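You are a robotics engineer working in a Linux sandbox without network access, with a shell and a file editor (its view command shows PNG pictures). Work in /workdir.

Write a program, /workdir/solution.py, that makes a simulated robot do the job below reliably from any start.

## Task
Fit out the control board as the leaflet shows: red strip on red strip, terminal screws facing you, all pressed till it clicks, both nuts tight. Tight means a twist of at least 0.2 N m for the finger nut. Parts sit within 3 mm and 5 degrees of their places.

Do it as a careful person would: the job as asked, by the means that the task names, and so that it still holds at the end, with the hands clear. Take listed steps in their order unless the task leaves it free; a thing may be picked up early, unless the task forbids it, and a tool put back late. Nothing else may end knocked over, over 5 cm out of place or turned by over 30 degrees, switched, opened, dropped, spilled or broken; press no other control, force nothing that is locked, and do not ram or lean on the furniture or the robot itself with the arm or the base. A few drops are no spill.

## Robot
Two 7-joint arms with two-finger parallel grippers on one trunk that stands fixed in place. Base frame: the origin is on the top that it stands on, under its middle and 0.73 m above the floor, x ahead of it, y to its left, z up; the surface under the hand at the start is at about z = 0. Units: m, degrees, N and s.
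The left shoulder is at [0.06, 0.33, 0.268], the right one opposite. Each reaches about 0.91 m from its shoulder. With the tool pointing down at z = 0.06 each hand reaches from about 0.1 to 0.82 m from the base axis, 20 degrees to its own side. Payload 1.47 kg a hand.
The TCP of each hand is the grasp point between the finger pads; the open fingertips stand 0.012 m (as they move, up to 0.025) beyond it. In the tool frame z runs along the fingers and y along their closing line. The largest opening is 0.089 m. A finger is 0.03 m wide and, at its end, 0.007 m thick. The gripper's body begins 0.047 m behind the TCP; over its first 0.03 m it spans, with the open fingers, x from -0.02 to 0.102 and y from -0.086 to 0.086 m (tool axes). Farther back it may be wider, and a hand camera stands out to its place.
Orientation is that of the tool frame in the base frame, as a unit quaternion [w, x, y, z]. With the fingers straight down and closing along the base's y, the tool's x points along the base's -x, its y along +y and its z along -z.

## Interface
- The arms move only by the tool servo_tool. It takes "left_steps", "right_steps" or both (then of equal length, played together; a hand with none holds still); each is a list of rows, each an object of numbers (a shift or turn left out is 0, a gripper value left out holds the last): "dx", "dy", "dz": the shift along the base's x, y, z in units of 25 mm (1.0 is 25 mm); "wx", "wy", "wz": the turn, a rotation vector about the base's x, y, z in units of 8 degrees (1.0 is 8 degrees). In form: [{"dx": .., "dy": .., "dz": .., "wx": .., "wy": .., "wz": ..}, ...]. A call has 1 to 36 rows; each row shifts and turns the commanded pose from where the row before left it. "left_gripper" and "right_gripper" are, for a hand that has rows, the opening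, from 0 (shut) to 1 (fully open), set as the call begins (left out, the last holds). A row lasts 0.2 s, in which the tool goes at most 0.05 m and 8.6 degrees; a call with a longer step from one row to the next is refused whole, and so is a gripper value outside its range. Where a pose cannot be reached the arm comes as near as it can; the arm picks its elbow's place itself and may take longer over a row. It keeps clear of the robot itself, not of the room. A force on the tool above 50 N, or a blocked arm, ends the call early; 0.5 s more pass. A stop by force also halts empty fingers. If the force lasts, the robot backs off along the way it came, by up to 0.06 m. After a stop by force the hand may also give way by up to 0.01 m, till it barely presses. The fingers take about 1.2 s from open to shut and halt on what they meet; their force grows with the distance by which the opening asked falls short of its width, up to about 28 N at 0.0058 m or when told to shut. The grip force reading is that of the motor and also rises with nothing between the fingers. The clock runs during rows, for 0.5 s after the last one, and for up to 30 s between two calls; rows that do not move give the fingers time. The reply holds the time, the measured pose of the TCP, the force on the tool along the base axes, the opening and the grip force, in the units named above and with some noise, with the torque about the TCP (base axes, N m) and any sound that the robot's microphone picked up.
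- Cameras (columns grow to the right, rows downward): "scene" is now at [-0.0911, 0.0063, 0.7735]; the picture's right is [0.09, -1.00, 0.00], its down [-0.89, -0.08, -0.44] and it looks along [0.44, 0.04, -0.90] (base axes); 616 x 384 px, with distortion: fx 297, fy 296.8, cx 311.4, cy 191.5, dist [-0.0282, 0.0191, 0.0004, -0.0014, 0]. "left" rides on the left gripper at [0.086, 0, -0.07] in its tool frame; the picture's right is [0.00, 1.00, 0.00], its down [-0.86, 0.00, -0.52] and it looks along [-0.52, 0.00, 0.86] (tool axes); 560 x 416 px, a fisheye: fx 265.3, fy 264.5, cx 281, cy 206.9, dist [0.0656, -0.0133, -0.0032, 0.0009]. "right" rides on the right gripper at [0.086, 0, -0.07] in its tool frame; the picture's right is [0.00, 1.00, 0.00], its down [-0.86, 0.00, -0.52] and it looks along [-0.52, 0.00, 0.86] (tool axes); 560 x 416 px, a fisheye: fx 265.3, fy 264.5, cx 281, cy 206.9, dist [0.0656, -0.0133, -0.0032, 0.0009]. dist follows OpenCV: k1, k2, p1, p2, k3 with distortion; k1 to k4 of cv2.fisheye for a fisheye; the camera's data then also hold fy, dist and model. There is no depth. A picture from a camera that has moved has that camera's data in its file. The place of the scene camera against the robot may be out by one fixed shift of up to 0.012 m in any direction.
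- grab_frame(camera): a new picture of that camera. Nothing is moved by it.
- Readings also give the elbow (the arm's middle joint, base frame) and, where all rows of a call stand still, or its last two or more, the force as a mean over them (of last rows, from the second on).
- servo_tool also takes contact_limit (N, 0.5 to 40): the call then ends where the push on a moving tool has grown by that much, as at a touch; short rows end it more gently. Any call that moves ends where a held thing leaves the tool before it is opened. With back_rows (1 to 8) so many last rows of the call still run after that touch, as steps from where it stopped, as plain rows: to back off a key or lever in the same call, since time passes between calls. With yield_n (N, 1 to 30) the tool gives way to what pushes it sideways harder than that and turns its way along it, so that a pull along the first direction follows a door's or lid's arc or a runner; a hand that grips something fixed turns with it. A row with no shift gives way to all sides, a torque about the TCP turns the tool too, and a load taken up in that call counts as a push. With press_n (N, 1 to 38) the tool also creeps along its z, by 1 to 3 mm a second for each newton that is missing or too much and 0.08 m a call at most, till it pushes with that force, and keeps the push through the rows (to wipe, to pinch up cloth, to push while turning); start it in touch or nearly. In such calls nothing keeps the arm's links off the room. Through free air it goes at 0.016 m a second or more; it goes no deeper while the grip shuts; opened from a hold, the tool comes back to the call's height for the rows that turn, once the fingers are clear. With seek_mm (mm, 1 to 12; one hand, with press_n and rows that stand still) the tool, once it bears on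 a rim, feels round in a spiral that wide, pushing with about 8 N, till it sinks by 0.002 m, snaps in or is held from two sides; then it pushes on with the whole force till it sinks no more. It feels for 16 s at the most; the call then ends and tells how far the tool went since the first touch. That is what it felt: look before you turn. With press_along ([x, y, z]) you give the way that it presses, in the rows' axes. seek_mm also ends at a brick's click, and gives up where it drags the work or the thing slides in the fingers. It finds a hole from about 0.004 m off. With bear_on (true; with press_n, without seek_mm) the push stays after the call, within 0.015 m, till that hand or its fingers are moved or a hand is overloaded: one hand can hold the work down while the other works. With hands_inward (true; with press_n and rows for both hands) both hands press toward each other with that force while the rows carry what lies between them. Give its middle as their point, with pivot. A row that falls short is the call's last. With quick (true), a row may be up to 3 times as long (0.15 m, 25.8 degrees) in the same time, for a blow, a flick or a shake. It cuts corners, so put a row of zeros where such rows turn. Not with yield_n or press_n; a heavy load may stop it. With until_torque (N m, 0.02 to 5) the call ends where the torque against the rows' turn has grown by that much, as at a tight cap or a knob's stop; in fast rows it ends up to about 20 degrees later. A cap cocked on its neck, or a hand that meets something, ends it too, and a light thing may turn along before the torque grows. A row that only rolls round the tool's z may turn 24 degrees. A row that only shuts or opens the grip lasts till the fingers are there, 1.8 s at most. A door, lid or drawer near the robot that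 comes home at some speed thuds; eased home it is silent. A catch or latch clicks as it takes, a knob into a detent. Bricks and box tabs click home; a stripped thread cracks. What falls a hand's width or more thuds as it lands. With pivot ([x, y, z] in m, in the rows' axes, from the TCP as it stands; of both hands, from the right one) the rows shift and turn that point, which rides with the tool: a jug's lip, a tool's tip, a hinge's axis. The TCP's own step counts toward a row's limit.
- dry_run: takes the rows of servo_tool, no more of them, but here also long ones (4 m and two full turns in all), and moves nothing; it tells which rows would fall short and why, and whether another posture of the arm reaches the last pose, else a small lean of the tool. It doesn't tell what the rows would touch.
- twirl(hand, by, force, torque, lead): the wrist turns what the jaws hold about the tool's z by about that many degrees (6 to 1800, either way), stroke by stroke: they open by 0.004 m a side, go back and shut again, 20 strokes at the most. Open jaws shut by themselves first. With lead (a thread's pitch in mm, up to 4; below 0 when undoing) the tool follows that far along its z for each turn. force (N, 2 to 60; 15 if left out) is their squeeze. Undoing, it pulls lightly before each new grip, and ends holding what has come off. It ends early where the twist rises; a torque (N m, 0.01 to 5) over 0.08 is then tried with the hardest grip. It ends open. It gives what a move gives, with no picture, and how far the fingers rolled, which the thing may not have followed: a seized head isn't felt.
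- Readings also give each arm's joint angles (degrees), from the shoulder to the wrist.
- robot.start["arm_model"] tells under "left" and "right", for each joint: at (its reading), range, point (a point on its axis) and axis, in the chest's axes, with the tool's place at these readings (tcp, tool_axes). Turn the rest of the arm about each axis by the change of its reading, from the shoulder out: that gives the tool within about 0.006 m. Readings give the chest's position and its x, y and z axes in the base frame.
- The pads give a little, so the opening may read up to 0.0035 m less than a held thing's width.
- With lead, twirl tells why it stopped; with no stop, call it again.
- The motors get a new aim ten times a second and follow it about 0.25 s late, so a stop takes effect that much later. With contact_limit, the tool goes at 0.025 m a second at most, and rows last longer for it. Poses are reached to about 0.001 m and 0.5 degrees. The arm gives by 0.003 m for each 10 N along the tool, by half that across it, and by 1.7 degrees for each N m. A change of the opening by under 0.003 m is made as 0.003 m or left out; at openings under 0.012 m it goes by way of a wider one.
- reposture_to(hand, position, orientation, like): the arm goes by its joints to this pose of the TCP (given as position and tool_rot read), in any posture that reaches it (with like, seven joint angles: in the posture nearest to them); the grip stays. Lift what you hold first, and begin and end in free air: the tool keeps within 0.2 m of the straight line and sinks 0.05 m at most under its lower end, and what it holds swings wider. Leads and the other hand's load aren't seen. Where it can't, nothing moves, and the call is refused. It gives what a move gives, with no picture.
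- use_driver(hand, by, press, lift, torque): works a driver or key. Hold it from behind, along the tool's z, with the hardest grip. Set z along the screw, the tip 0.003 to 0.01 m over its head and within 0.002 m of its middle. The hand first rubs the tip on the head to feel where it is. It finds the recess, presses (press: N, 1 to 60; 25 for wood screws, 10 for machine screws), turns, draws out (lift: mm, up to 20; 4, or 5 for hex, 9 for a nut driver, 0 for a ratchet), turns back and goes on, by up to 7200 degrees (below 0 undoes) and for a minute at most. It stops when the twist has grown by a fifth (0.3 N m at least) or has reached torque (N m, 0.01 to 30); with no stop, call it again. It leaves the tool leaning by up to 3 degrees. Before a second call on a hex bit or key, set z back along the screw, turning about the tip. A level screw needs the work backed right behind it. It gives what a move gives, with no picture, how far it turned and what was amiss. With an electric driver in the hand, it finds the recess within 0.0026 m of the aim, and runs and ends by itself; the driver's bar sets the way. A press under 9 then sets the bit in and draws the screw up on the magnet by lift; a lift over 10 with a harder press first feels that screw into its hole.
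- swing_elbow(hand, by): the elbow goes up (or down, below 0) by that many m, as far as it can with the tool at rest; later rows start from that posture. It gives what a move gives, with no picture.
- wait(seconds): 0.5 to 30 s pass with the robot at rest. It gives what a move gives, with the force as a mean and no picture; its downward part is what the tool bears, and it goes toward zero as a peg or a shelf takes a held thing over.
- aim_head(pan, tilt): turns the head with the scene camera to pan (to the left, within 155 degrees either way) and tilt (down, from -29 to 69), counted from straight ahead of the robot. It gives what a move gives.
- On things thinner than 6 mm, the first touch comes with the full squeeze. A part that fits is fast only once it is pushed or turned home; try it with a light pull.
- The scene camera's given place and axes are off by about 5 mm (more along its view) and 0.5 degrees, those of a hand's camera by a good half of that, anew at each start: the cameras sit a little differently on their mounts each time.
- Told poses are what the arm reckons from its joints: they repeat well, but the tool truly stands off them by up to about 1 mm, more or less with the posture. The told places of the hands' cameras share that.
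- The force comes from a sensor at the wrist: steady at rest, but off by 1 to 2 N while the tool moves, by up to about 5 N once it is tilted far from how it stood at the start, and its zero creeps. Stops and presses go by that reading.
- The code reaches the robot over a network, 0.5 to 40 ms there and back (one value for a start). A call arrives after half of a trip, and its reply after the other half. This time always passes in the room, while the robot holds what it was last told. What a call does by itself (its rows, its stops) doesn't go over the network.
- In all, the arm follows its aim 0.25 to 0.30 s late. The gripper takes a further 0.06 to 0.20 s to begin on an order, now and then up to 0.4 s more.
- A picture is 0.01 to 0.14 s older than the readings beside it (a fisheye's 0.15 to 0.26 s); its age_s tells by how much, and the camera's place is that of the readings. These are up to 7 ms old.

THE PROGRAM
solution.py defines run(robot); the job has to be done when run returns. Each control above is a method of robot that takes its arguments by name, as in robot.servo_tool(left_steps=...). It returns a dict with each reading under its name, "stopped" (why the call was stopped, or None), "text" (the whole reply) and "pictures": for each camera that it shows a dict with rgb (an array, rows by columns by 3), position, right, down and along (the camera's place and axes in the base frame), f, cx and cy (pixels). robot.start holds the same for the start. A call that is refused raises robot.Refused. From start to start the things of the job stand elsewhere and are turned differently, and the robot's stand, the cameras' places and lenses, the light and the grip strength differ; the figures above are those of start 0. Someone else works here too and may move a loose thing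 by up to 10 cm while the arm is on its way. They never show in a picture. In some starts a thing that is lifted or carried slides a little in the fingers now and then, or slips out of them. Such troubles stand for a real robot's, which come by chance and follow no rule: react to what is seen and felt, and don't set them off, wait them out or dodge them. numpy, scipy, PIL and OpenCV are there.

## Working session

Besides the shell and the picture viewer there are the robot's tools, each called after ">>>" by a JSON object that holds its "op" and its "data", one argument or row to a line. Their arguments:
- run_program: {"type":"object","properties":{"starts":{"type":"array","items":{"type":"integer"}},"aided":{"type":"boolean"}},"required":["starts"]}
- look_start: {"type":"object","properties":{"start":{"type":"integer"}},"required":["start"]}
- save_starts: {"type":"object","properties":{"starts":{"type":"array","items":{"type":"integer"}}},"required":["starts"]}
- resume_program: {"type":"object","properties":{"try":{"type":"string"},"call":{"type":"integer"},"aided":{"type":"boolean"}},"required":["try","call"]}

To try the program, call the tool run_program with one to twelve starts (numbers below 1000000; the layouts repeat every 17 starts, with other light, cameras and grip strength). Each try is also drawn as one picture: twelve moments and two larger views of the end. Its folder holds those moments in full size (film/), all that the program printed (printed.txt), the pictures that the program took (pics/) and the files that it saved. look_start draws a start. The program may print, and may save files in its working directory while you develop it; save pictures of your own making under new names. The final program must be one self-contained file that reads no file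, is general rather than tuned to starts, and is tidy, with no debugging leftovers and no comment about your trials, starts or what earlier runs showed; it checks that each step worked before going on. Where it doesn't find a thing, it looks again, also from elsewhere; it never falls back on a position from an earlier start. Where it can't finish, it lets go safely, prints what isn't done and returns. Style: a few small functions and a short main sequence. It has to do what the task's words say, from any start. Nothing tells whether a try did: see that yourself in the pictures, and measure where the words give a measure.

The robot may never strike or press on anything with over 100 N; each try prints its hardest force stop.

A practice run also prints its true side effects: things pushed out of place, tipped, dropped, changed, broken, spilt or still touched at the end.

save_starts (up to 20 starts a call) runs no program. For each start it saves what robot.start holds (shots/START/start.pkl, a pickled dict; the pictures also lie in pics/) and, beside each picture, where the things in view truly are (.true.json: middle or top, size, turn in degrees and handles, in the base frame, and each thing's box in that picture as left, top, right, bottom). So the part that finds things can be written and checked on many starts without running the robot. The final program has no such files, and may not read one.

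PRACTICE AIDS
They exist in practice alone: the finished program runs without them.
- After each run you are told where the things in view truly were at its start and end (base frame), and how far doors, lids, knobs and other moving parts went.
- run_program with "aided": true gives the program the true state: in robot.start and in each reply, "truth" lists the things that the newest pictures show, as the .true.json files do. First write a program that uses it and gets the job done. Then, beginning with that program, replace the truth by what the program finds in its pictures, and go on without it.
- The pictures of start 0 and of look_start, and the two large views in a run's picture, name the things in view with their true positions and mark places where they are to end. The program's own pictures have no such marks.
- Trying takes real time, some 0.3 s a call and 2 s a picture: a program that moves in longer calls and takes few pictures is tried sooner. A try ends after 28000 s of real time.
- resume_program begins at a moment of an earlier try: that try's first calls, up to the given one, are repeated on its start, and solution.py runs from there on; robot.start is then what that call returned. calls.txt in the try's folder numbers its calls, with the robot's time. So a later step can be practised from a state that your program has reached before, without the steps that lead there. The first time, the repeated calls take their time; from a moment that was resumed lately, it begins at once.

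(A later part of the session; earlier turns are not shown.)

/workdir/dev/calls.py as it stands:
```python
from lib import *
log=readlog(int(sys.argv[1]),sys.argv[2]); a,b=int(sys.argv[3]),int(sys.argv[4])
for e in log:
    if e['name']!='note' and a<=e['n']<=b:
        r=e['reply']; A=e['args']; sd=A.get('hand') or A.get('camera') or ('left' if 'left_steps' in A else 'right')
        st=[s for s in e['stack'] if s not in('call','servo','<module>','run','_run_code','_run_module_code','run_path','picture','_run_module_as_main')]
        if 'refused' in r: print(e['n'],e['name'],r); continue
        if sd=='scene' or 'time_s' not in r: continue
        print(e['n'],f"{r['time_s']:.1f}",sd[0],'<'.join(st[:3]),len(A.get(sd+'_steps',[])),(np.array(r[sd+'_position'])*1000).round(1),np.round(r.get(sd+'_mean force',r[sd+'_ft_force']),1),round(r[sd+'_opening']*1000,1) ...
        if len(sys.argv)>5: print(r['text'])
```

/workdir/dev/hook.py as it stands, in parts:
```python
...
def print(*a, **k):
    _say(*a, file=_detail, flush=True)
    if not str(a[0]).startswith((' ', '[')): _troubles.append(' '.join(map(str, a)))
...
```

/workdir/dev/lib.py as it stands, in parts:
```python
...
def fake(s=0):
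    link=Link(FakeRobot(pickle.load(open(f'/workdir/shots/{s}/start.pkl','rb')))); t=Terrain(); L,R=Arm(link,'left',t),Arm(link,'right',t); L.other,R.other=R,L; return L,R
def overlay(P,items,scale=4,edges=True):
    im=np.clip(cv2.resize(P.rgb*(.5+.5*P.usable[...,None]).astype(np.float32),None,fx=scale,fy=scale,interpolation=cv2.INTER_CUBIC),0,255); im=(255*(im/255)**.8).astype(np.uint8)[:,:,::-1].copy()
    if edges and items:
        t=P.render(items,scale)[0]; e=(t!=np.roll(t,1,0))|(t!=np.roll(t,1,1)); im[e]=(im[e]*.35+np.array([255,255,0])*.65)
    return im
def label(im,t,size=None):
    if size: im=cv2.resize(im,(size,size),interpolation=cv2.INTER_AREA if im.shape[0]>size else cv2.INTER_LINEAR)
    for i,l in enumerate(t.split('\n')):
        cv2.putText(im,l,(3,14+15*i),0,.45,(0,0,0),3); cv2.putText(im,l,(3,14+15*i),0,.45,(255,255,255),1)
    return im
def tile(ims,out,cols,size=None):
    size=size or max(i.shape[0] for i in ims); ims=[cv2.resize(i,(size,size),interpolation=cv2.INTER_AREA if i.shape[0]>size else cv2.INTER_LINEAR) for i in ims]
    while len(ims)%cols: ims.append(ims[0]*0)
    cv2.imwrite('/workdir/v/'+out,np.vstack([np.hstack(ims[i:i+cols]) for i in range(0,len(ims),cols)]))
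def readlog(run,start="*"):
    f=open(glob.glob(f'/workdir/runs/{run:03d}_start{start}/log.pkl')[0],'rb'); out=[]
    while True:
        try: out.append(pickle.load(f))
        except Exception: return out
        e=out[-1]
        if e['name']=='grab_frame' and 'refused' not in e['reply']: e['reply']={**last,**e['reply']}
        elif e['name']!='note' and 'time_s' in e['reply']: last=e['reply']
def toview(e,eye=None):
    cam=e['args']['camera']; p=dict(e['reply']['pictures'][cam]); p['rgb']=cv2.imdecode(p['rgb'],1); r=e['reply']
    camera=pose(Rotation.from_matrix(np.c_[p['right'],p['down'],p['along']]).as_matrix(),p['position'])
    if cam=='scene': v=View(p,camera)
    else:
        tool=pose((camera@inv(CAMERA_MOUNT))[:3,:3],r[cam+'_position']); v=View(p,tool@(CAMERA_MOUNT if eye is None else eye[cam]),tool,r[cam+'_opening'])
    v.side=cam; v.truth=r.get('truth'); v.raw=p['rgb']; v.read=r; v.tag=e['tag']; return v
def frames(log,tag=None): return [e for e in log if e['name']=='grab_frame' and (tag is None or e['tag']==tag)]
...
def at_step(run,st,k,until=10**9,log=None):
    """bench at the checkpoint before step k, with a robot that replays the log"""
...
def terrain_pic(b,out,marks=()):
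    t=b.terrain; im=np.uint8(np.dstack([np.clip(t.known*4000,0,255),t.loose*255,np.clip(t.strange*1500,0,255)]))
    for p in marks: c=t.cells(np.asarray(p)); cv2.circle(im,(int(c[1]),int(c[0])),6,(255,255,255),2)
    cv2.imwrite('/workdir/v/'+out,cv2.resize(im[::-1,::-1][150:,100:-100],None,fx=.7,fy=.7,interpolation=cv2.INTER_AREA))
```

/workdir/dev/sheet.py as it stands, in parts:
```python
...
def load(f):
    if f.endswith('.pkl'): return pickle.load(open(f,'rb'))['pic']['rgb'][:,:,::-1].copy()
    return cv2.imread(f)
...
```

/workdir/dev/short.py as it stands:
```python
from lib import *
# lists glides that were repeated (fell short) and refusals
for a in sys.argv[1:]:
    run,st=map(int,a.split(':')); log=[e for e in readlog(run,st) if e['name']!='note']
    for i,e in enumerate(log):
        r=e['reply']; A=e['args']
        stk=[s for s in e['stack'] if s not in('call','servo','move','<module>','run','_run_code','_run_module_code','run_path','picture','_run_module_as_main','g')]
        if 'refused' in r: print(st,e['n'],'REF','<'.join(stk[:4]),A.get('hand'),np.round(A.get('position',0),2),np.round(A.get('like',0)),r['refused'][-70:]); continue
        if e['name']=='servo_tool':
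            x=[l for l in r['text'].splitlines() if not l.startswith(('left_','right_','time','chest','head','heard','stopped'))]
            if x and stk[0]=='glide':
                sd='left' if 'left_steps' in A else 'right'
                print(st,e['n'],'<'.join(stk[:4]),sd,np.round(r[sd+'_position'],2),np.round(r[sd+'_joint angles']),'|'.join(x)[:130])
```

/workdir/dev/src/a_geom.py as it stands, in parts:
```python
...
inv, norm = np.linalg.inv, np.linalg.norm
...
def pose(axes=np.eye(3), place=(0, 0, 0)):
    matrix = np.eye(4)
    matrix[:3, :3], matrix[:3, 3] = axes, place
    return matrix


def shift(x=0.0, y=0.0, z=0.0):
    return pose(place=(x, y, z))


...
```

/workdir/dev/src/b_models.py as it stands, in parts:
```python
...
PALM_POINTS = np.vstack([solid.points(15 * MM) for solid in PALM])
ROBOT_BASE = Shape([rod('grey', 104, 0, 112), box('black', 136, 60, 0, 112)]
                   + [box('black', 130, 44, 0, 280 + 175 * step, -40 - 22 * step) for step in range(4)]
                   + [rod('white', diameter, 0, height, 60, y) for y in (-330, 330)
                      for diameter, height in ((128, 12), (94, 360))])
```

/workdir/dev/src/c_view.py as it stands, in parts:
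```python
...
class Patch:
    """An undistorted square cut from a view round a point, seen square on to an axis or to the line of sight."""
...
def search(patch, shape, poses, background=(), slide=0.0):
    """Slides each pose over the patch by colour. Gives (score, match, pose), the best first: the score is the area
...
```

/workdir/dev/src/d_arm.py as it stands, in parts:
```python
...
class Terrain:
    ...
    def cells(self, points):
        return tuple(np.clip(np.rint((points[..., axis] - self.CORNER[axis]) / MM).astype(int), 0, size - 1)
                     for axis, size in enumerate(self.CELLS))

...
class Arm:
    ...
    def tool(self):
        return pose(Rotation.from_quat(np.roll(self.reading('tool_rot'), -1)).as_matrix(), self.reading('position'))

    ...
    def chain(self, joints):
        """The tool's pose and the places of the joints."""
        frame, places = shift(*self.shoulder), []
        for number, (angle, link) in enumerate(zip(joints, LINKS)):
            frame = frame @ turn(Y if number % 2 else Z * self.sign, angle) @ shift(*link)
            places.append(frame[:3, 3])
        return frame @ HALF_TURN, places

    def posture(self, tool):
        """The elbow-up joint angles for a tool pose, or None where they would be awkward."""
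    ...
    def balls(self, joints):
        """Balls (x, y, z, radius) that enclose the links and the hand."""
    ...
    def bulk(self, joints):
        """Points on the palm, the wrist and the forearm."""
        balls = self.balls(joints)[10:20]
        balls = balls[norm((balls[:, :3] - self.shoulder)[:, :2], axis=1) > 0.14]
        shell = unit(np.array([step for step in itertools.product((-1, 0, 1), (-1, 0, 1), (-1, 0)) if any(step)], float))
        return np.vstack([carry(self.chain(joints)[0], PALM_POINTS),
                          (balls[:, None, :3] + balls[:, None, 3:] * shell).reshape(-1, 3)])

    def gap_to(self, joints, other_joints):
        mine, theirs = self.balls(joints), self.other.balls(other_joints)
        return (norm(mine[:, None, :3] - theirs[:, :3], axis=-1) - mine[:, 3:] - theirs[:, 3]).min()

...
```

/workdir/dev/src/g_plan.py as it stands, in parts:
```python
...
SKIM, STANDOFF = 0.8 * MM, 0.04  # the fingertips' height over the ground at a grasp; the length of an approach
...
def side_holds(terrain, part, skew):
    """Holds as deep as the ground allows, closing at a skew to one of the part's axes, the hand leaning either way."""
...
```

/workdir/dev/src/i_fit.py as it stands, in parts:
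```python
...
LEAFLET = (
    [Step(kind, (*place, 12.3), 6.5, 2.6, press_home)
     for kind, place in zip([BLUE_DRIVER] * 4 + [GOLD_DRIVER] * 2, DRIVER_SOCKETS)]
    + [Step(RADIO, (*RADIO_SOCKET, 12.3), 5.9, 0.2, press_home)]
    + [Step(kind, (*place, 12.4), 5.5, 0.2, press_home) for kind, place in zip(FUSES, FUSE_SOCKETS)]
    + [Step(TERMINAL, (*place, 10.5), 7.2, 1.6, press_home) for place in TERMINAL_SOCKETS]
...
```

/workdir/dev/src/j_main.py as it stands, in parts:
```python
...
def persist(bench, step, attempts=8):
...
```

```bash
cd /workdir/dev; export OMP_NUM_THREADS=1 OPENBLAS_NUM_THREADS=1; sed -i "s/'heard','stopped'))/'heard','stopped','left joints','right joints'))/" short.py; python3 short.py 18:1 18:2 18:4 18:5 18:0 18:3 | cut -c1-250 | head -40
```

```text
1 354 REF swing_to<travel<close_view<find left [ 0.2  -0.28  0.06] [ 77.  41.   0.  86.  -0.  53. -13.] it found no way there; nothing moved
1 362 glide<swing_to<travel<close_view left [ 0.22 -0.26  0.07] [ 60.  39.  18.  92. -14.  52.   3.] left hand out of reach, approached as far as the arm can: row 1 (row 1: the arm would meet the other arm; short by 0.016 m and 5.0
1 363 glide<swing_to<travel<close_view left [ 0.22 -0.26  0.07] [ 60.  39.  18.  92. -14.  52.   3.] left hand out of reach, approached as far as the arm can: row 1 (row 1: the arm would meet the other arm; short by 0.018 m and 5.0
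1 364 REF swing_to<travel<close_view<find left [ 0.23 -0.3   0.06] [ 75.  46.   0.  77.  -0.  57. -75.] it found no way there; nothing moved
1 374 glide<swing_to<travel<close_view left [ 0.23 -0.3   0.06] [ 55.  50.  29.  77. -26.  59. -59.] left hand out of reach, approached as far as the arm can: row 2 (row 2: the arm would meet the robot's body; short by 0.002 m and 
1 375 glide<swing_to<travel<close_view left [ 0.23 -0.3   0.06] [ 55.  50.  29.  77. -26.  59. -59.] left hand out of reach, approached as far as the arm can: row 1 (row 1: the arm would meet the robot's body; short by 0.002 m and 
1 376 glide<travel<close_view<find left [ 0.23 -0.3   0.06] [ 55.  50.  29.  77. -26.  59. -59.] left hand out of reach, approached as far as the arm can: row 1 (row 1: the arm would meet the robot's body; short by 0.002 m and 
1 377 glide<travel<close_view<find left [ 0.23 -0.3   0.06] [ 55.  50.  29.  77. -26.  59. -59.] left hand out of reach, approached as far as the arm can: row 1 (row 1: the arm would meet the robot's body; short by 0.002 m and 
1 379 REF swing_to<travel<aim<fetch left [ 0.2  -0.32  0.07] [78. 48.  0. 73.  0. 59. 46.] it found no way there; nothing moved
1 387 glide<swing_to<travel<aim left [ 0.21 -0.3   0.05] [ 38.  73.  71.  72. -66.  80.  13.] left hand out of reach, approached as far as the arm can: row 1 (row 1: the arm would meet the other arm; short by 0.001 m and 4.0
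1 388 glide<swing_to<travel<aim left [ 0.21 -0.3   0.05] [ 38.  73.  71.  72. -66.  80.  13.] left hand out of reach, approached as far as the arm can: row 1 (row 1: the arm would meet the other arm; short by 0.001 m and 5.0
1 390 glide<travel<close_view<find left [ 0.21 -0.3   0.05] [ 38.  73.  71.  72. -66.  80.  13.] left hand out of reach, approached as far as the arm can: row 1 (row 1: the arm would meet the other arm; short by 0.03 m and 0.0 
1 391 glide<travel<close_view<find left [ 0.21 -0.3   0.05] [ 38.  73.  71.  72. -66.  80.  13.] left hand out of reach, approached as far as the arm can: row 1 (row 1: the arm would meet the other arm; short by 0.03 m and 0.0 
1 394 REF swing_to<swing_to<travel<close_view left [ 0.23 -0.3   0.06] [ 75.  46.   0.  77.  -0.  57. -75.] it found no way there; nothing moved
1 404 glide<travel<park<travel left [ 0.23 -0.3   0.15] [ 62.  42.  19.  72. -14.  68. -68.] left hand out of reach, approached as far as the arm can: row 3 (row 3: the arm would meet the other arm; short by 0.005 m and 0.0
1 405 glide<travel<park<travel left [ 0.23 -0.3   0.15] [ 62.  42.  19.  72. -14.  68. -68.] left hand out of reach, approached as far as the arm can: row 1 (row 1: the arm would meet the other arm; short by 0.024 m and 0.0
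1 407 REF swing_to<travel<close_view<find left [ 0.23 -0.3   0.06] [ 75.  46.   0.  77.  -0.  57. -75.] it found no way there; nothing moved
1 410 glide<swing_to<travel<close_view left [ 0.23 -0.3   0.09] [ 62.  46.  19.  76. -15.  61. -67.] left hand out of reach, approached as far as the arm can: row 1 (row 1: the arm would meet the robot's body; short by 0.025 m and 
1 411 glide<swing_to<travel<close_view left [ 0.23 -0.3   0.09] [ 62.  46.  19.  75. -15.  61. -67.] left hand out of reach, approached as far as the arm can: row 1 (row 1: the arm would meet the robot's body; short by 0.025 m and 
1 412 REF swing_to<travel<close_view<find left [ 0.22 -0.29  0.06] [ 76.  43.   0.  83.  -0.  54. -44.] it found no way there; nothing moved
1 413 glide<swing_to<travel<close_view left [ 0.23 -0.3   0.09] [ 62.  46.  19.  76. -15.  61. -67.] left hand out of reach, approached as far as the arm can: row 1 (row 1: the arm would meet the robot's body; short by 0.006 m and 
1 414 glide<swing_to<travel<close_view left [ 0.23 -0.3   0.09] [ 62.  46.  19.  76. -15.  61. -67.] left hand out of reach, approached as far as the arm can: row 1 (row 1: the arm would meet the robot's body; short by 0.007 m and 
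1 415 REF swing_to<travel<close_view<find left [ 0.24 -0.32  0.06] [  75.   50.    0.   70.   -0.   60. -105.] it found no way there; nothing moved
1 416 glide<swing_to<travel<close_view left [ 0.23 -0.3   0.09] [ 62.  46.  19.  76. -15.  61. -67.] left hand out of reach, approached as far as the arm can: row 1 (row 1: the arm would meet the robot's body; short by 0.008 m and 
1 417 glide<swing_to<travel<close_view left [ 0.23 -0.3   0.09] [ 62.  46.  19.  76. -15.  61. -67.] left hand out of reach, approached as far as the arm can: row 1 (row 1: the arm would meet the robot's body; short by 0.008 m and 
1 418 REF swing_to<travel<close_view<find left [ 0.2  -0.28  0.06] [ 77.  41.   0.  86.  -0.  53. -13.] it found no way there; nothing moved
1 419 glide<swing_to<travel<close_view left [ 0.23 -0.3   0.09] [ 62.  46.  19.  76. -15.  61. -67.] left hand out of reach, approached as far as the arm can: row 1 (row 1: the arm would meet the robot's body; short by 0.005 m and 
1 420 glide<swing_to<travel<close_view left [ 0.23 -0.3   0.09] [ 62.  46.  19.  76. -15.  61. -67.] left hand out of reach, approached as far as the arm can: row 1 (row 1: the arm would meet the robot's body; short by 0.005 m and 
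1 421 REF swing_to<travel<close_view<find left [ 0.22 -0.29  0.09] [ 76.  40.   0.  82.  -0.  58. -44.] it found no way there; nothing moved
1 422 glide<swing_to<travel<close_view left [ 0.22 -0.3   0.09] [ 63.  45.  18.  77. -14.  60. -62.] left hand out of reach, approached as far as the arm can: row 2 (row 2: the arm would meet the other arm; short by 0.004 m and 5.0
1 424 glide<swing_to<travel<close_view left [ 0.22 -0.29  0.08] [ 58.  46.  25.  78. -20.  62. -49.] left hand out of reach, approached as far as the arm can: row 2 (row 2: the arm would meet the other arm; short by 0.003 m and 5.0
1 425 glide<swing_to<travel<close_view left [ 0.22 -0.29  0.08] [ 58.  46.  25.  78. -20.  62. -48.] left hand out of reach, approached as far as the arm can: row 1 (row 1: the arm would meet the other arm; short by 0.002 m and 4.0
1 426 glide<swing_to<travel<close_view left [ 0.22 -0.29  0.08] [ 58.  46.  25.  78. -20.  62. -48.] left hand out of reach, approached as far as the arm can: row 1 (row 1: the arm would meet the other arm; short by 0.003 m and 4.0
1 427 glide<swing_to<travel<close_view left [ 0.22 -0.29  0.08] [ 58.  46.  25.  78. -20.  62. -48.] left hand out of reach, approached as far as the arm can: row 1 (row 1: the arm would meet the other arm; short by 0.003 m and 5.0
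1 428 REF swing_to<travel<close_view<find left [ 0.23 -0.3   0.09] [ 75.  44.   0.  76.  -0.  60. -75.] it found no way there; nothing moved
1 435 glide<travel<park<travel left [ 0.23 -0.3   0.15] [ 56.  44.  29.  72. -21.  69. -64.] left hand out of reach, approached as far as the arm can: row 3 (row 3: the arm would meet the other arm; short by 0.024 m and 0.0
1 436 glide<travel<park<travel left [ 0.23 -0.3   0.15] [ 56.  44.  29.  72. -21.  69. -64.] left hand out of reach, approached as far as the arm can: row 1 (row 1: the arm would meet the other arm; short by 0.025 m and 0.0
1 438 REF swing_to<travel<close_view<find left [ 0.22 -0.29  0.06] [ 76.  43.   0.  83.  -0.  54. -44.] it found no way there; nothing moved
1 440 glide<swing_to<travel<close_view left [ 0.22 -0.3   0.12] [ 58.  45.  27.  75. -20.  65. -55.] left hand out of reach, approached as far as the arm can: row 1 (row 1: the arm would meet the other arm; short by 0.008 m and 2.0
1 441 glide<swing_to<travel<close_view left [ 0.22 -0.3   0.12] [ 58.  45.  27.  75. -20.  65. -55.] left hand out of reach, approached as far as the arm can: row 1 (row 1: the arm would meet the other arm; short by 0.02 m and 6.0 
```

```bash
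cd /workdir/dev; export OMP_NUM_THREADS=1 OPENBLAS_NUM_THREADS=1; cat > selfc.py <<'EOF'
from lib import *
import re
D=[]
for f in sorted(glob.glob('/workdir/runs/*/log.pkl')):
    run,st=re.search(r'(\d+)_start(\d+)',f).groups()
    if int(run)<10: continue
    try: log=readlog(int(run),st)
    except Exception as e: continue
    last=None
    for e in log:
        if e['name'] not in('servo_tool','reposture_to'): continue
        r=e['reply']; A=e['args']
        sd=A.get('hand') or ('left' if 'left_steps' in A else 'right'); ot='left' if sd=='right' else 'right'
        if 'refused' in r:
            if last and 'like' in A: D.append(('ref',run,st,e['n'],sd,np.array(A['like']),np.array(last[ot+'_joint angles']),np.array(last[sd+'_joint angles'])))
            continue
        last=r
        m=re.search(r'would meet (the [a-z\' ]+);',r['text'])
        D.append((m.group(1) if m else 'ok',run,st,e['n'],sd,np.array(r[sd+'_joint angles']),np.array(r[ot+'_joint angles']),None))
pickle.dump(D,open('/workdir/v/selfc.pkl','wb'))
EOF
python3 selfc.py; cat > /tmp/s.py <<'EOF'
exec(open('/workdir/dev/lib.py').read())
import collections
D=pickle.load(open('/workdir/v/selfc.pkl','rb')); L,R=fake(); A=dict(left=L,right=R)
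print(collections.Counter(d[0] for d in D))
seen=set()
for d in D:
    a=A[d[4]]; mine,th=a.balls(d[5]),a.other.balls(d[6])
    G=norm(mine[:,None,:3]-th[:,:3],axis=-1)-mine[:,3:]-th[:,3]; i,j=np.unravel_index(G.argmin(),G.shape)
    key=(d[0],d[4],tuple((d[5]/8).round()))
    if key in seen: continue
    seen.add(key)
    if d[0]!='ok' or (G[:,:9].min()<.06): print(d[0][-5:],*d[1:4],d[4][0],d[5].round().astype(int),(a.chain(d[5])[0][:3,3]*100).round().astype(int),i,j,round(G.min()*1000),'post',round(1000*(norm(mine[:,:2]-[-.0,0],axis=1)-mine[:,3]).min()))
EOF
python3 /tmp/s.py | cut -c1-140 | sort | head -90
```

```text
 body 018 1 1047 r [ 54  47  29  83  -3  49 100] [17 32  7] 25 0 20 post 132
 body 018 1 374 l [ 55  50  29  77 -26  59 -59] [ 23 -30   6] 22 1 7 post 131
 body 018 1 410 l [ 62  46  19  76 -15  61 -67] [ 23 -30   9] 22 2 4 post 112
 body 018 1 443 l [ 65  46  15  76 -12  60 -68] [ 23 -30   8] 22 2 6 post 105
 body 018 1 460 l [ 62  52  20  70 -18  62 -95] [ 24 -31   7] 22 1 9 post 119
 body 018 1 521 l [ 58  51  25  73 -22  61 -72] [ 24 -31   7] 22 1 10 post 128
 body 018 1 905 r [ 82  27  -5 108   8  48 -70] [17 20  7] 22 1 3 post 64
Counter({'ok': 5721, 'the other arm': 81, 'ref': 50, "the robot's body": 29})
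ok 012 0 253 l [ 78  18   1 121 -50  58 130] [ 27 -11  10] 16 5 56 post 61
ok 012 0 76 r [ 64  -2   8 117  -5  44 -61] [25 18 29] 22 6 34 post 98
ok 012 0 77 r [ 63   3   8 125  -8  31 -58] [24 18 21] 25 25 30 post 101
ok 012 0 78 r [ 69   7   1 124  -8  27 -58] [25 19 18] 25 25 1 post 105
ok 012 0 82 r [ 69  11   1 126 -12  18 -55] [26 20 15] 25 25 -28 post 109
ok 016 0 238 r [ 76  20   2 120  -1  40  19] [16 16  7] 20 2 56 post 64
ok 016 0 262 r [ 75   8   4 114  -1  58  19] [16 16 19] 20 4 42 post 65
ok 016 1 141 l [ 71  21   1  96   0  63 -12] [ 24 -21  19] 21 4 59 post 99
ok 016 1 157 l [ 68  19   5  89  -2  72 -16] [ 24 -21  25] 21 5 59 post 99
ok 016 1 160 r [ 68   5   3 108 -18  55 -39] [29 18 28] 22 6 5 post 106
ok 016 1 161 r [ 67   7   3 113 -20  48 -36] [29 18 23] 22 6 24 post 108
ok 016 1 162 r [ 67  10   3 114 -21  43 -35] [30 18 20] 25 25 2 post 111
ok 016 1 165 r [ 65  12   3 112 -16  44 -40] [30 18 19] 25 25 -9 post 117
ok 016 1 166 r [ 65  14   3 112 -17  42 -40] [31 19 18] 25 25 -26 post 119
ok 016 2 203 l [ 72  55   2  62  -1  64 -46] [ 26 -33   7] 21 2 58 post 92
ok 016 2 308 l [ 74  24   1 114  -1  42  52] [ 19 -18   7] 21 2 56 post 77
ok 016 2 311 l [ 74  25   1 114  -1  40  52] [ 19 -18   5] 21 1 55 post 77
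ok 016 2 312 l [ 74  29   1 114  -1  37  52] [ 19 -18   3] 21 1 54 post 78
ok 016 2 315 l [ 74  20   2 113  -1  47  52] [ 19 -18  10] 21 2 55 post 77
ok 016 2 318 r [ 76 -14   3 128 -12  52 -34] [18 11 28] 25 25 32 post 65
ok 016 2 319 r [ 76 -12   3 130 -13  47 -33] [18 12 25] 25 25 2 post 71
ok 016 2 322 r [ 75 -12   3 134 -16  41 -30] [18 12 24] 25 25 -9 post 68
ok 016 2 323 r [ 74 -10   3 135 -17  38 -30] [19 12 22] 25 25 -27 post 73
ok 016 2 376 l [70 34  2 96 21 58 59] [ 18 -23   7] 21 2 53 post 98
ok 016 2 82 l [ 78  15  -1 118 -65  42  82] [ 29 -20  16] 16 5 50 post 71
ok 016 2 93 l [ 79   9   2 120 -60  46  80] [ 25 -19  20] 25 25 5 post 47
ok 016 5 227 l [ 72  35   0  96   0  50 -49] [ 25 -24   7] 22 1 58 post 97
ok 016 5 82 r [70  2  4 98  7 90 38] [15 11 32] 20 6 58 post 84
ok 018 0 1243 l [  70   43   -2   83   50   59 -110] [ 18 -32  10] 22 4 17 post 114
ok 018 0 1247 l [  69   42   -2   84   50   59 -111] [ 19 -32  10] 22 4 20 post 116
ok 018 0 173 r [ 76  22   2 116  -1  41  20] [17 18  7] 20 2 47 post 66
ok 018 0 176 r [ 76  24   2 117  -1  40  20] [17 18  5] 20 1 48 post 67
ok 018 0 177 r [ 76  27   2 117  -2  36  20] [17 18  3] 20 1 47 post 67
ok 018 0 671 l [ 71  24   2 104  -1  52 -47] [ 23 -21  12] 22 2 47 post 97
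ok 018 0 672 l [ 70  29   2 106  -2  45 -46] [ 23 -21   7] 22 1 47 post 100
ok 018 0 674 l [  70   34    3   98   14   50 -104] [ 20 -24   7] 22 2 18 post 98
ok 018 0 678 l [  69   38    4   99   14   46 -106] [ 20 -24   3] 22 1 18 post 99
ok 018 0 680 l [  69   33    4   98   12   51 -104] [ 20 -24   7] 22 2 17 post 100
ok 018 1 1029 r [68 37  6 91 -6 53 10] [25 25  8] 20 2 55 post 100
ok 018 1 1030 r [67 38  8 90 -8 53  3] [24 26  7] 20 2 46 post 100
ok 018 1 1036 r [ 46  46  38  86 -30  59  18] [23 27  7] 20 2 34 post 152
ok 018 1 1037 r [ 47  46  37  86 -28  58  26] [22 27  7] 20 2 30 post 150
ok 018 1 1038 r [ 48  46  36  85 -25  57  34] [21 28  7] 20 2 28 post 147
ok 018 1 1039 r [ 49  46  35  85 -22  56  42] [21 28  7] 20 2 28 post 146
ok 018 1 1040 r [ 49  46  34  85 -19  55  50] [21 29  7] 20 2 29 post 145
ok 018 1 1041 r [ 50  47  32  84 -17  54  58] [20 29  7] 20 2 29 post 141
ok 018 1 1042 r [ 51  47  32  84 -14  53  65] [19 30  7] 20 2 31 post 140
ok 018 1 1043 r [ 52  47  31  84 -11  52  72] [19 30  7] 20 2 34 post 137
ok 018 1 1044 r [53 47 30 84 -8 51 80] [18 31  7] 25 0 34 post 134
ok 018 1 1045 r [54 47 28 84 -5 50 88] [18 31  7] 25 0 30 post 132
ok 018 1 1046 r [55 47 27 83 -2 49 96] [17 32  7] 25 0 22 post 129
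ok 018 1 1050 r [54 50 29 80 -4 53 96] [18 32  7] 25 0 26 post 135
ok 018 1 1051 r [54 52 29 76 -5 57 92] [18 31  6] 25 0 30 post 138
ok 018 1 1052 r [54 54 30 73 -6 61 88] [18 31  6] 25 0 30 post 140
ok 018 1 1053 r [55 55 31 70 -6 64 83] [18 31  7] 25 0 25 post 139
ok 018 1 1054 r [56 56 32 66 -7 68 79] [17 32  7] 25 0 15 post 135
ok 018 1 1318 l [  66   38   -2   82   47   65 -109] [ 22 -30  15] 22 4 37 post 132
ok 018 1 1322 l [  68   43    0   83   48   58 -110] [ 18 -32  10] 22 4 19 post 117
ok 018 1 1325 l [  68   42    0   85   49   58 -111] [ 19 -32  10] 22 4 21 post 119
ok 018 1 270 l [  69   42    3   87   20   59 -120] [ 19 -25   5] 22 2 18 post 105
ok 018 1 361 l [ 60  38  18  92 -14  52   3] [ 23 -26   7] 21 2 41 post 116
ok 018 1 365 l [ 59  40  19  90 -15  52  -3] [ 23 -26   7] 21 2 39 post 117
ok 018 1 366 l [ 58  41  20  89 -16  53 -10] [ 23 -26   6] 21 2 41 post 119
ok 018 1 367 l [ 58  42  21  87 -17  54 -16] [ 23 -27   6] 21 2 42 post 121
ok 018 1 368 l [ 57  44  22  85 -18  55 -22] [ 23 -27   6] 21 2 43 post 123
ok 018 1 369 l [ 57  45  24  84 -20  56 -29] [ 23 -28   6] 22 1 41 post 125
ok 018 1 370 l [ 56  46  25  82 -21  57 -35] [ 23 -28   6] 22 1 32 post 127
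ok 018 1 371 l [ 56  47  26  81 -22  58 -42] [ 23 -29   6] 22 1 26 post 129
ok 018 1 372 l [ 56  48  27  79 -24  59 -48] [ 23 -29   6] 22 1 19 post 130
ok 018 1 373 l [ 55  49  28  78 -25  59 -55] [ 23 -30   6] 22 1 13 post 131
ok 018 1 381 l [ 55  51  30  76 -27  61 -41] [ 22 -30   6] 22 1 20 post 131
ok 018 1 382 l [ 51  54  38  75 -34  63 -30] [ 22 -30   6] 22 1 27 post 144
ok 018 1 383 l [ 47  57  45  74 -40  66 -19] [ 22 -30   5] 21 1 28 post 154
ok 018 1 384 l [ 44  61  52  74 -47  69  -8] [ 22 -30   5] 21 1 22 post 164
ok 018 1 385 l [ 42  66  60  72 -56  74   4] [ 21 -30   5] 21 1 15 post 173
ok 018 1 386 l [ 38  73  71  71 -66  80  13] [ 22 -30   5] 21 1 15 post 185
ok 018 1 399 l [ 62  47  18  77 -15  58 -67] [ 23 -30   6] 22 1 9 post 113
ok 018 1 408 l [ 62  44  19  74 -14  65 -68] [ 23 -30  11] 22 2 6 post 110
ok 018 1 423 l [ 58  47  26  77 -21  62 -53] [ 22 -29   8] 22 2 5 post 120
ok 018 1 429 l [ 58  47  25  77 -21  62 -51] [ 22 -29   8] 22 2 7 post 119
ok 018 1 432 l [ 56  47  28  76 -23  62 -63] [ 23 -30   9] 22 2 6 post 126
ok 018 1 439 l [ 58  45  27  74 -20  66 -57] [ 22 -30  12] 22 3 4 post 118
```

```bash
cd /workdir/dev; export OMP_NUM_THREADS=1 OPENBLAS_NUM_THREADS=1; python3 /tmp/s.py | grep -E '^(r arm|ref)' | cut -c1-140 | sort | awk 'NR%2==0' | head -50
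```

```text
r arm 018 0 1249 l [  69   40   -2   84   48   61 -108] [ 19 -32  13] 22 4 9 post 116
r arm 018 1 1314 l [ 45  38  39  61  16  76 -77] [ 18 -33  35] 25 5 27 post 162
r arm 018 1 362 l [ 60  39  18  92 -14  52   3] [ 22 -26   7] 21 2 38 post 114
r arm 018 1 404 l [ 62  42  19  72 -14  68 -68] [ 23 -30  15] 22 4 0 post 109
r arm 018 1 422 l [ 63  45  18  77 -14  60 -62] [ 22 -30   9] 22 2 4 post 109
r arm 018 1 425 l [ 58  46  25  78 -20  62 -48] [ 22 -29   9] 22 2 9 post 117
r arm 018 1 440 l [ 58  45  27  75 -20  65 -55] [ 22 -30  11] 22 2 3 post 118
r arm 018 1 478 l [  41   66   62   71  -54   73 -116] [ 21 -31   7] 22 1 13 post 174
r arm 018 1 508 l [ 64  38  13  88 -10  54  -7] [ 23 -27   8] 21 2 39 post 106
r arm 018 1 898 r [ 56  28  22 109 -14  46 -85] [19 20  7] 22 2 30 post 101
r arm 018 1 918 r [ 44  22  38 118 -19  46  37] [15 17  9] 20 2 41 post 87
r arm 018 1 947 r [ 50  29  30 109  -3  46 -91] [15 21  8] 22 2 16 post 106
r arm 018 1 959 r [  81   24   -4  111   11   45 -100] [16 20  8] 22 2 21 post 62
r arm 018 2 310 l [ 72  12   4 106  -1  62  52] [ 19 -18  20] 21 4 41 post 78
r arm 018 4 384 r [ 47  12  31 100  -6  70   0] [19 18 26] 20 5 42 post 93
r arm 018 4 397 r [ 69  24   9 114  -5  43 -87] [17 19  7] 22 1 36 post 75
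r arm 018 5 173 l [73 27  2 82 -1 72 36] [ 22 -25  22] 21 4 29 post 87
ref 016 1 138 r [ 76  -3   0 117  -3  57 -70] [19 15 27] 25 25 32 post 74
ref 017 1 6 l [  72   17    0  111  -64   51 -117] [ 36 -19  20] 16 5 68 post 92
ref 018 1 1035 r [75 44  0 81 25 52 90] [17 32  7] 25 0 18 post 79
ref 018 1 1306 l [ 67  34   0  59  40  83 -87] [ 18 -33  35] 25 5 23 post 121
ref 018 1 364 l [ 75  46   0  77   0  57 -75] [ 23 -30   6] 22 1 6 post 81
ref 018 1 412 l [ 76  43   0  83   0  54 -44] [ 22 -29   6] 22 1 23 post 76
ref 018 1 428 l [ 75  44   0  76   0  60 -75] [ 23 -30   9] 22 2 6 post 81
ref 018 1 471 l [  78   48    0   73    0   59 -150] [ 20 -32   7] 20 2 6 post 66
ref 018 1 890 r [  80   28    0  107    0   45 -100] [16 22  7] 21 2 15 post 53
ref 018 1 907 r [ 85  22   0 117   0  41  25] [10 19  7] 16 5 14 post 26
ref 018 1 933 r [  79   28    0  108   16   47 -107] [13 22  7] 22 2 10 post 58
ref 018 3 136 r [  56   52    0   65   37   83 -124] [29 25 10] 22 4 126 post 164
ref 018 3 422 r [  70   25    0  113   56   50 -120] [14 22 10] 22 4 26 post 107
ref 018 4 390 r [ 78  23   0 113   0  43 -95] [17 19  7] 22 2 38 post 64
ref 018 4 569 l [ 46  24   0 118  76  57  67] [ 31 -16  11] 25 0 205 post 207
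ref 018 5 179 l [76 34  0 97  0 49 46] [ 20 -25   7] 21 2 28 post 74
ref 018 5 891 l [ 75  40   0  85  -6  66 -25] [ 23 -23   7] 17 4 44 post 78
```

```bash
cd /workdir/dev; export OMP_NUM_THREADS=1 OPENBLAS_NUM_THREADS=1; cat > why.py <<'EOF'
from lib import *
import collections
def why(arm,tool):
    j=arm.posture(tool)
    if j is None: return 'ik'
    pts=arm.bulk(j); c=pts[:,2]-arm.terrain.grown[9][arm.terrain.cells(pts)]
    if c.min()<.004: k=c.argmin(); return ('palm' if k<len(PALM_POINTS) else 'link')+('-strange' if pts[k,0]>.3 else '-base')
    if arm.gap_to(j,arm.other.parked)<.005: return 'gap'
    return 'ok'
for a in sys.argv[1:]:
    run,st,k,*xy=a.split(':'); b=at_step(int(run),int(st),int(k)); step=LEAFLET[int(k)]
    try: persist(b,step,2 if not xy else int(xy[0]))
    except (Trouble,Halt) as t: print(t)
    part=[p for p in b.parts if p.kind is step.kind][0]; print(part.middle,part.pose[2,:3])
    C=collections.Counter()
    for skew in (0,15,-15,30,-30,45):
        for h in side_holds(b.terrain,part,skew):
            for arm in b.arms: C[arm.side[0],why(arm,h.tool),why(arm,shift(z=STANDOFF)@h.tool)]+=1
    print(C); terrain_pic(b,f'ter_{st}.png',[part.middle])
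EOF
python3 why.py 18:2:6 18:3:6 18:4:9:3
```

```text
radio module: no hand can get hold of the radio module
radio module: no hand can get hold of the radio module
2 attempts at the radio module have failed
[0.049 0.279 0.018] [ 0.036 -0.002  0.999]
Counter({('l', 'ik', 'ik'): 72, ('r', 'palm-base', 'palm-base'): 30, ('r', 'ik', 'ik'): 28, ('r', 'palm-base', 'link-base'): 6, ('r', 'link-base', 'link-base'): 6, ('r', 'ik', 'link-base'): 2})
radio module: no hand can get hold of the radio module
radio module: no hand can get hold of the radio module
2 attempts at the radio module have failed
[0.049 0.277 0.019] [ 0.026 -0.004  1.   ]
Counter({('l', 'ik', 'ik'): 80, ('r', 'palm-base', 'palm-base'): 33, ('r', 'ik', 'ik'): 30, ('r', 'link-base', 'link-base'): 10, ('r', 'palm-base', 'link-base'): 4, ('r', 'ik', 'link-base'): 2, ('r', 'link-base', 'palm-base'): 1})
20 A fuse: the right fingers shut to 12.4 mm, not to 24.7 mm
20 A fuse: no hand can get hold of the 20 A fuse
20 A fuse: no hand can get hold of the 20 A fuse
3 attempts at the 20 A fuse have failed
[0.075 0.04  0.002] [-0.015  1.     0.004]
Counter({('l', 'palm-base', 'palm-base'): 58, ('r', 'palm-base', 'palm-base'): 42, ('r', 'ik', 'palm-base'): 14, ('r', 'ik', 'ik'): 10, ('l', 'ik', 'palm-base'): 4, ('l', 'ik', 'ik'): 4})
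```

```bash
cd /workdir/dev; export OMP_NUM_THREADS=1 OPENBLAS_NUM_THREADS=1; cat > /tmp/p.py <<'EOF'
exec(open('/workdir/dev/lib.py').read())
log=readlog(18,4); eyes=[e for e in log if e['name']=='note' and e['what']=='prepared'][0]['data']['eyes']
F=[e for e in frames(log) if e['args']['camera']!='scene']
sel=[e for e in F if e['n']>611][:3]+[e for e in F if 40<e['n']<72][2::5]
ims=[]
for e in sel:
    v=toview(e,eyes); print(e['n'],v.side,v.tool[:3,3])
    P=Patch(v,(0.04,0.0,0.06),0.11,pitch=0.0006,past_fingers=False); ims.append(label(overlay(P,[(ROBOT_BASE,pose())],2),str(e['n'])))
tile(ims,'post.png',3,450)
EOF
python3 /tmp/p.py
```

```text
619 left [0.138 0.048 0.075]
625 right [0.077 0.051 0.07 ]
638 left [0.139 0.048 0.075]
50 left [0.22 0.09 0.25]
66 right [ 0.221 -0.09   0.25 ]
```

View /workdir/v/post.png

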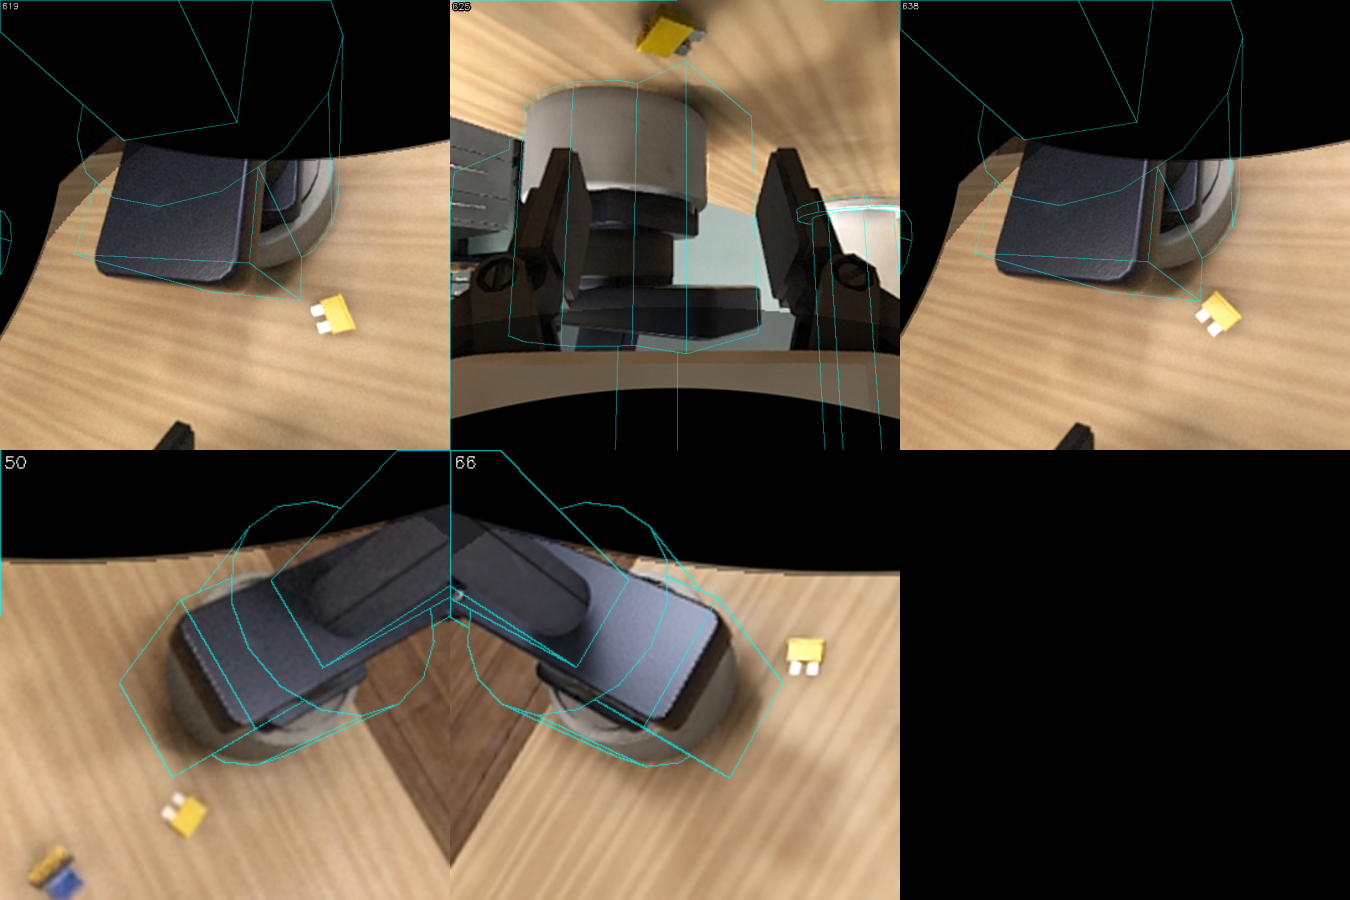

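```bash
cd /workdir/dev; export OMP_NUM_THREADS=1 OPENBLAS_NUM_THREADS=1; python3 calls.py 18 0 340 385 | cut -c1-110 | awk 'NR<8 || NR%3==0'; sed -n '/^\[s3\]/,/^\[s4\]/p' ../runs/018_start5/detail.txt | cut -c1-130;  sed -n '/^\[s6\]/,/^\[s7\]/p' ../runs/018_start4/detail.txt | cut -c1-130; cat slides.py | head -30
```

```text
340 567.1 l move<glide<travel 1 [399.  -99.3 129.9] [ 0.1  1.1 -0.4] 88.4  
341 569.8 l swing_to<travel<park 0 [269.9 580.3 329.8] [ 0.2  0.4 -0.4] 88.4  
342 570.6 r move<glide<travel 1 [ 392.9 -183.5  116.5] [ 1.  -2.3  1.8] 10.0  
343 574.0 r swing_to<travel<line_up 0 [374.2   0.5 116.7] [0.6 0.1 0.2] 10.0  
344 575.3 r move<glide<travel 4 [374.    0.5 102.6] [0.6 0.1 0.2] 10.0  
345 575.3 r look<track_board<g 0 [374.    0.5 102.6] [0.6 0.1 0.2] 10.0  
346 578.4 r move<feel_to<enter 10 [374.5   0.6  59.9] [0.3 0.  0.3] 10.0  
348 581.3 r move<enter<g 7 [374.1   0.7  55.1] [-0.2 -0.8  3.6] 10.0  
351 585.2 r move<enter<g 7 [373.6   0.6  54.4] [ 0.6 -1.6  3.6] 10.0  
354 589.1 r move<enter<g 7 [374.4   0.7  54.6] [-0.4 -0.4  2.8] 10.0  
357 593.0 r move<enter<g 7 [374.1  -0.3  54.7] [-3.2 -3.3 10.5] 10.0  
360 596.9 r move<enter<g 7 [374.1   0.6  59. ] [-4.4 -7.8 14.5] 10.0  
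363 600.8 r move<enter<g 7 [373.9   0.2  54.8] [ 0.2 -0.2  3. ] 10.0  
366 604.6 r move<enter<g 7 [374.    0.7  58.9] [-4.7 -7.1 14.4] 10.0  
369 608.5 r move<enter<g 7 [373.9  -0.1  54.8] [-3.8 -1.7  6.1] 10.0  
372 612.4 r move<enter<g 7 [375.2   1.1  59.2] [-4.9 -7.  14.7] 10.0  
375 616.3 r move<enter<g 7 [373.2   1.   59.5] [-2.5 -4.2 12.8] 10.0  
378 620.2 r move<enter<g 7 [374.9   0.5  59.3] [-5.  -4.7 13.9] 10.0  
381 624.1 r move<enter<g 7 [373.3  -0.   54.7] [ 2.2 -0.4  3. ] 10.0  
384 628.0 r move<enter<g 7 [372.8   0.5  58.8] [-3.7 -7.2 14.4] 10.0  
[s3] call 256 t=423 real=604 cpu=73
   take 262 blue driver [ 254. -148.    7.] right move pitch 0
blue driver: the right fingers shut to 0.0 mm, not to 26.5 mm
   take 277 blue driver [ 255. -149.    8.] left move pitch 0
blue driver: the left fingers shut to 0.0 mm, not to 26.5 mm
   take 289 blue driver [ 255. -152.    8.] left move pitch -12
   take 307 blue driver [276. 178.   7.] right pass pitch 0
blue driver: the right hand fell short: stopped in row 4 (right hand): the held thing left the tool; the commanded pose is now the
   take 354 blue driver [281. 183.   7.] right pass pitch 0
   gauge 365 right [-1.3 -1.   0.6 -0.3  0.5  0.3]
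   gauge 372 left [ 0.2  0.  -0.2  0.   1.  -0. ]
   track 380 [ 0.1 -0.9  0.1] match 0.77
   enter 380 left ok pecks 1 [ 0.5 -0.1  3.1] tool[-0.5 -0.1] F[ 0. -0.  2.] o10.1
   finish 383 ok calls 4 [ 1.1 -0.2 -2.4] tool[-1.1 -0.2] F[ 1. -2.  2.] o10.1
[s4] call 389 t=657 real=932 cpu=116
[s6] call 367 t=608 real=879 cpu=104
radio module: the right hand fell short: out of reach
   take 401 radio module [173. 190.   7.] right fit pitch 0
radio module: the right hand fell short: out of reach
radio module: the right hand fell short: out of reach
   take 449 radio module [173. 190.   7.] right fit pitch 0
   track 456 [-0.2 -0.4  0.1] match 0.71
   enter 456 right ok pecks 4 [0.3 0.2 5.5] tool[0.3 0.2] F[-2. -2.  8.] o13.5
   finish 468 FAIL calls 5 [-3.4 -1.   4.4] tool[-0.9 -3.4] F[2. 2. 2.] o13.5
radio module: the radio module does not click
   take 488 radio module [ 283. -148.    7.] left fit pitch 0
   track 495 [-0.   0.4 -0.3] match 0.76
   enter 495 left ok pecks 1 [ 0.8 -0.8  5. ] tool[0.8 0.7] F[-0.  3.  6.] o20.5
   finish 498 ok calls 3 [ 0.7 -0.8 -0.3] tool[0.7 0.8] F[ 2. -1.  1.] o20.5
[s7] call 503 t=806 real=1120 cpu=130
from lib import *
def tool_of(r,sd): return pose(Rotation.from_quat(np.roll(r[sd+'_tool_rot'],-1)).as_matrix(),r[sd+'_position'])
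for a in sys.argv[1:]:
    run,st=map(int,a.split(':')); log=readlog(run,st); last={}
    for e in log:
        if e['name'] in('note','start') or 'time_s' not in e['reply']: continue
        r=e['reply']
        for sd in('left','right'):
            T=tool_of(r,sd); held=None
            if r[sd+'_grip_force']>8 and r[sd+'_opening']>.002:
                for t in r.get('truth') or []:
                    c=carry(inv(T),t['centre'])/MM
                    if norm(c-[0,0,22])<16: held=(c,t)
                if held and sd in last and norm(held[0]-last[sd][0])>1.9: print(a,e['n'],sd,held[1]['name'],'SLID',last[sd][0].round(1),'->',held[0].round(1),'tilt',last[sd][1]['tilt'],held[1]['tilt'],'tool tilt',round(math.degrees(math.acos(-T[2,2]))),e['stack'][1:5])
                if held: last[sd]=held
            else: last.pop(sd,None)
        if r.get('stopped') and 'force on the tool changed' not in r['stopped']: print(a,e['n'],r['stopped'][:70],e['stack'][1:6])
        h=[l for l in r['text'].splitlines() if l.startswith('heard') and l!='heard: snap']
        if h and e['name']!='grab_frame': print(a,e['n'],h)
```

```bash
cd /workdir/runs; grep -h -A1 '^   enter' 018_start*/detail.txt | grep enter | awk '{print $6}' | sort -n | uniq -c | tr '\n' ';'; echo; grep -h '^   take' 018_start*/detail.txt | awk '{print $(NF-2)}' | sort | uniq -c
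```

```text
     58 1;      9 2;      1 3;      5 4;      1 5;      1 6;      1 7;      1 13;
     24 fit
     27 move
     63 pass
```

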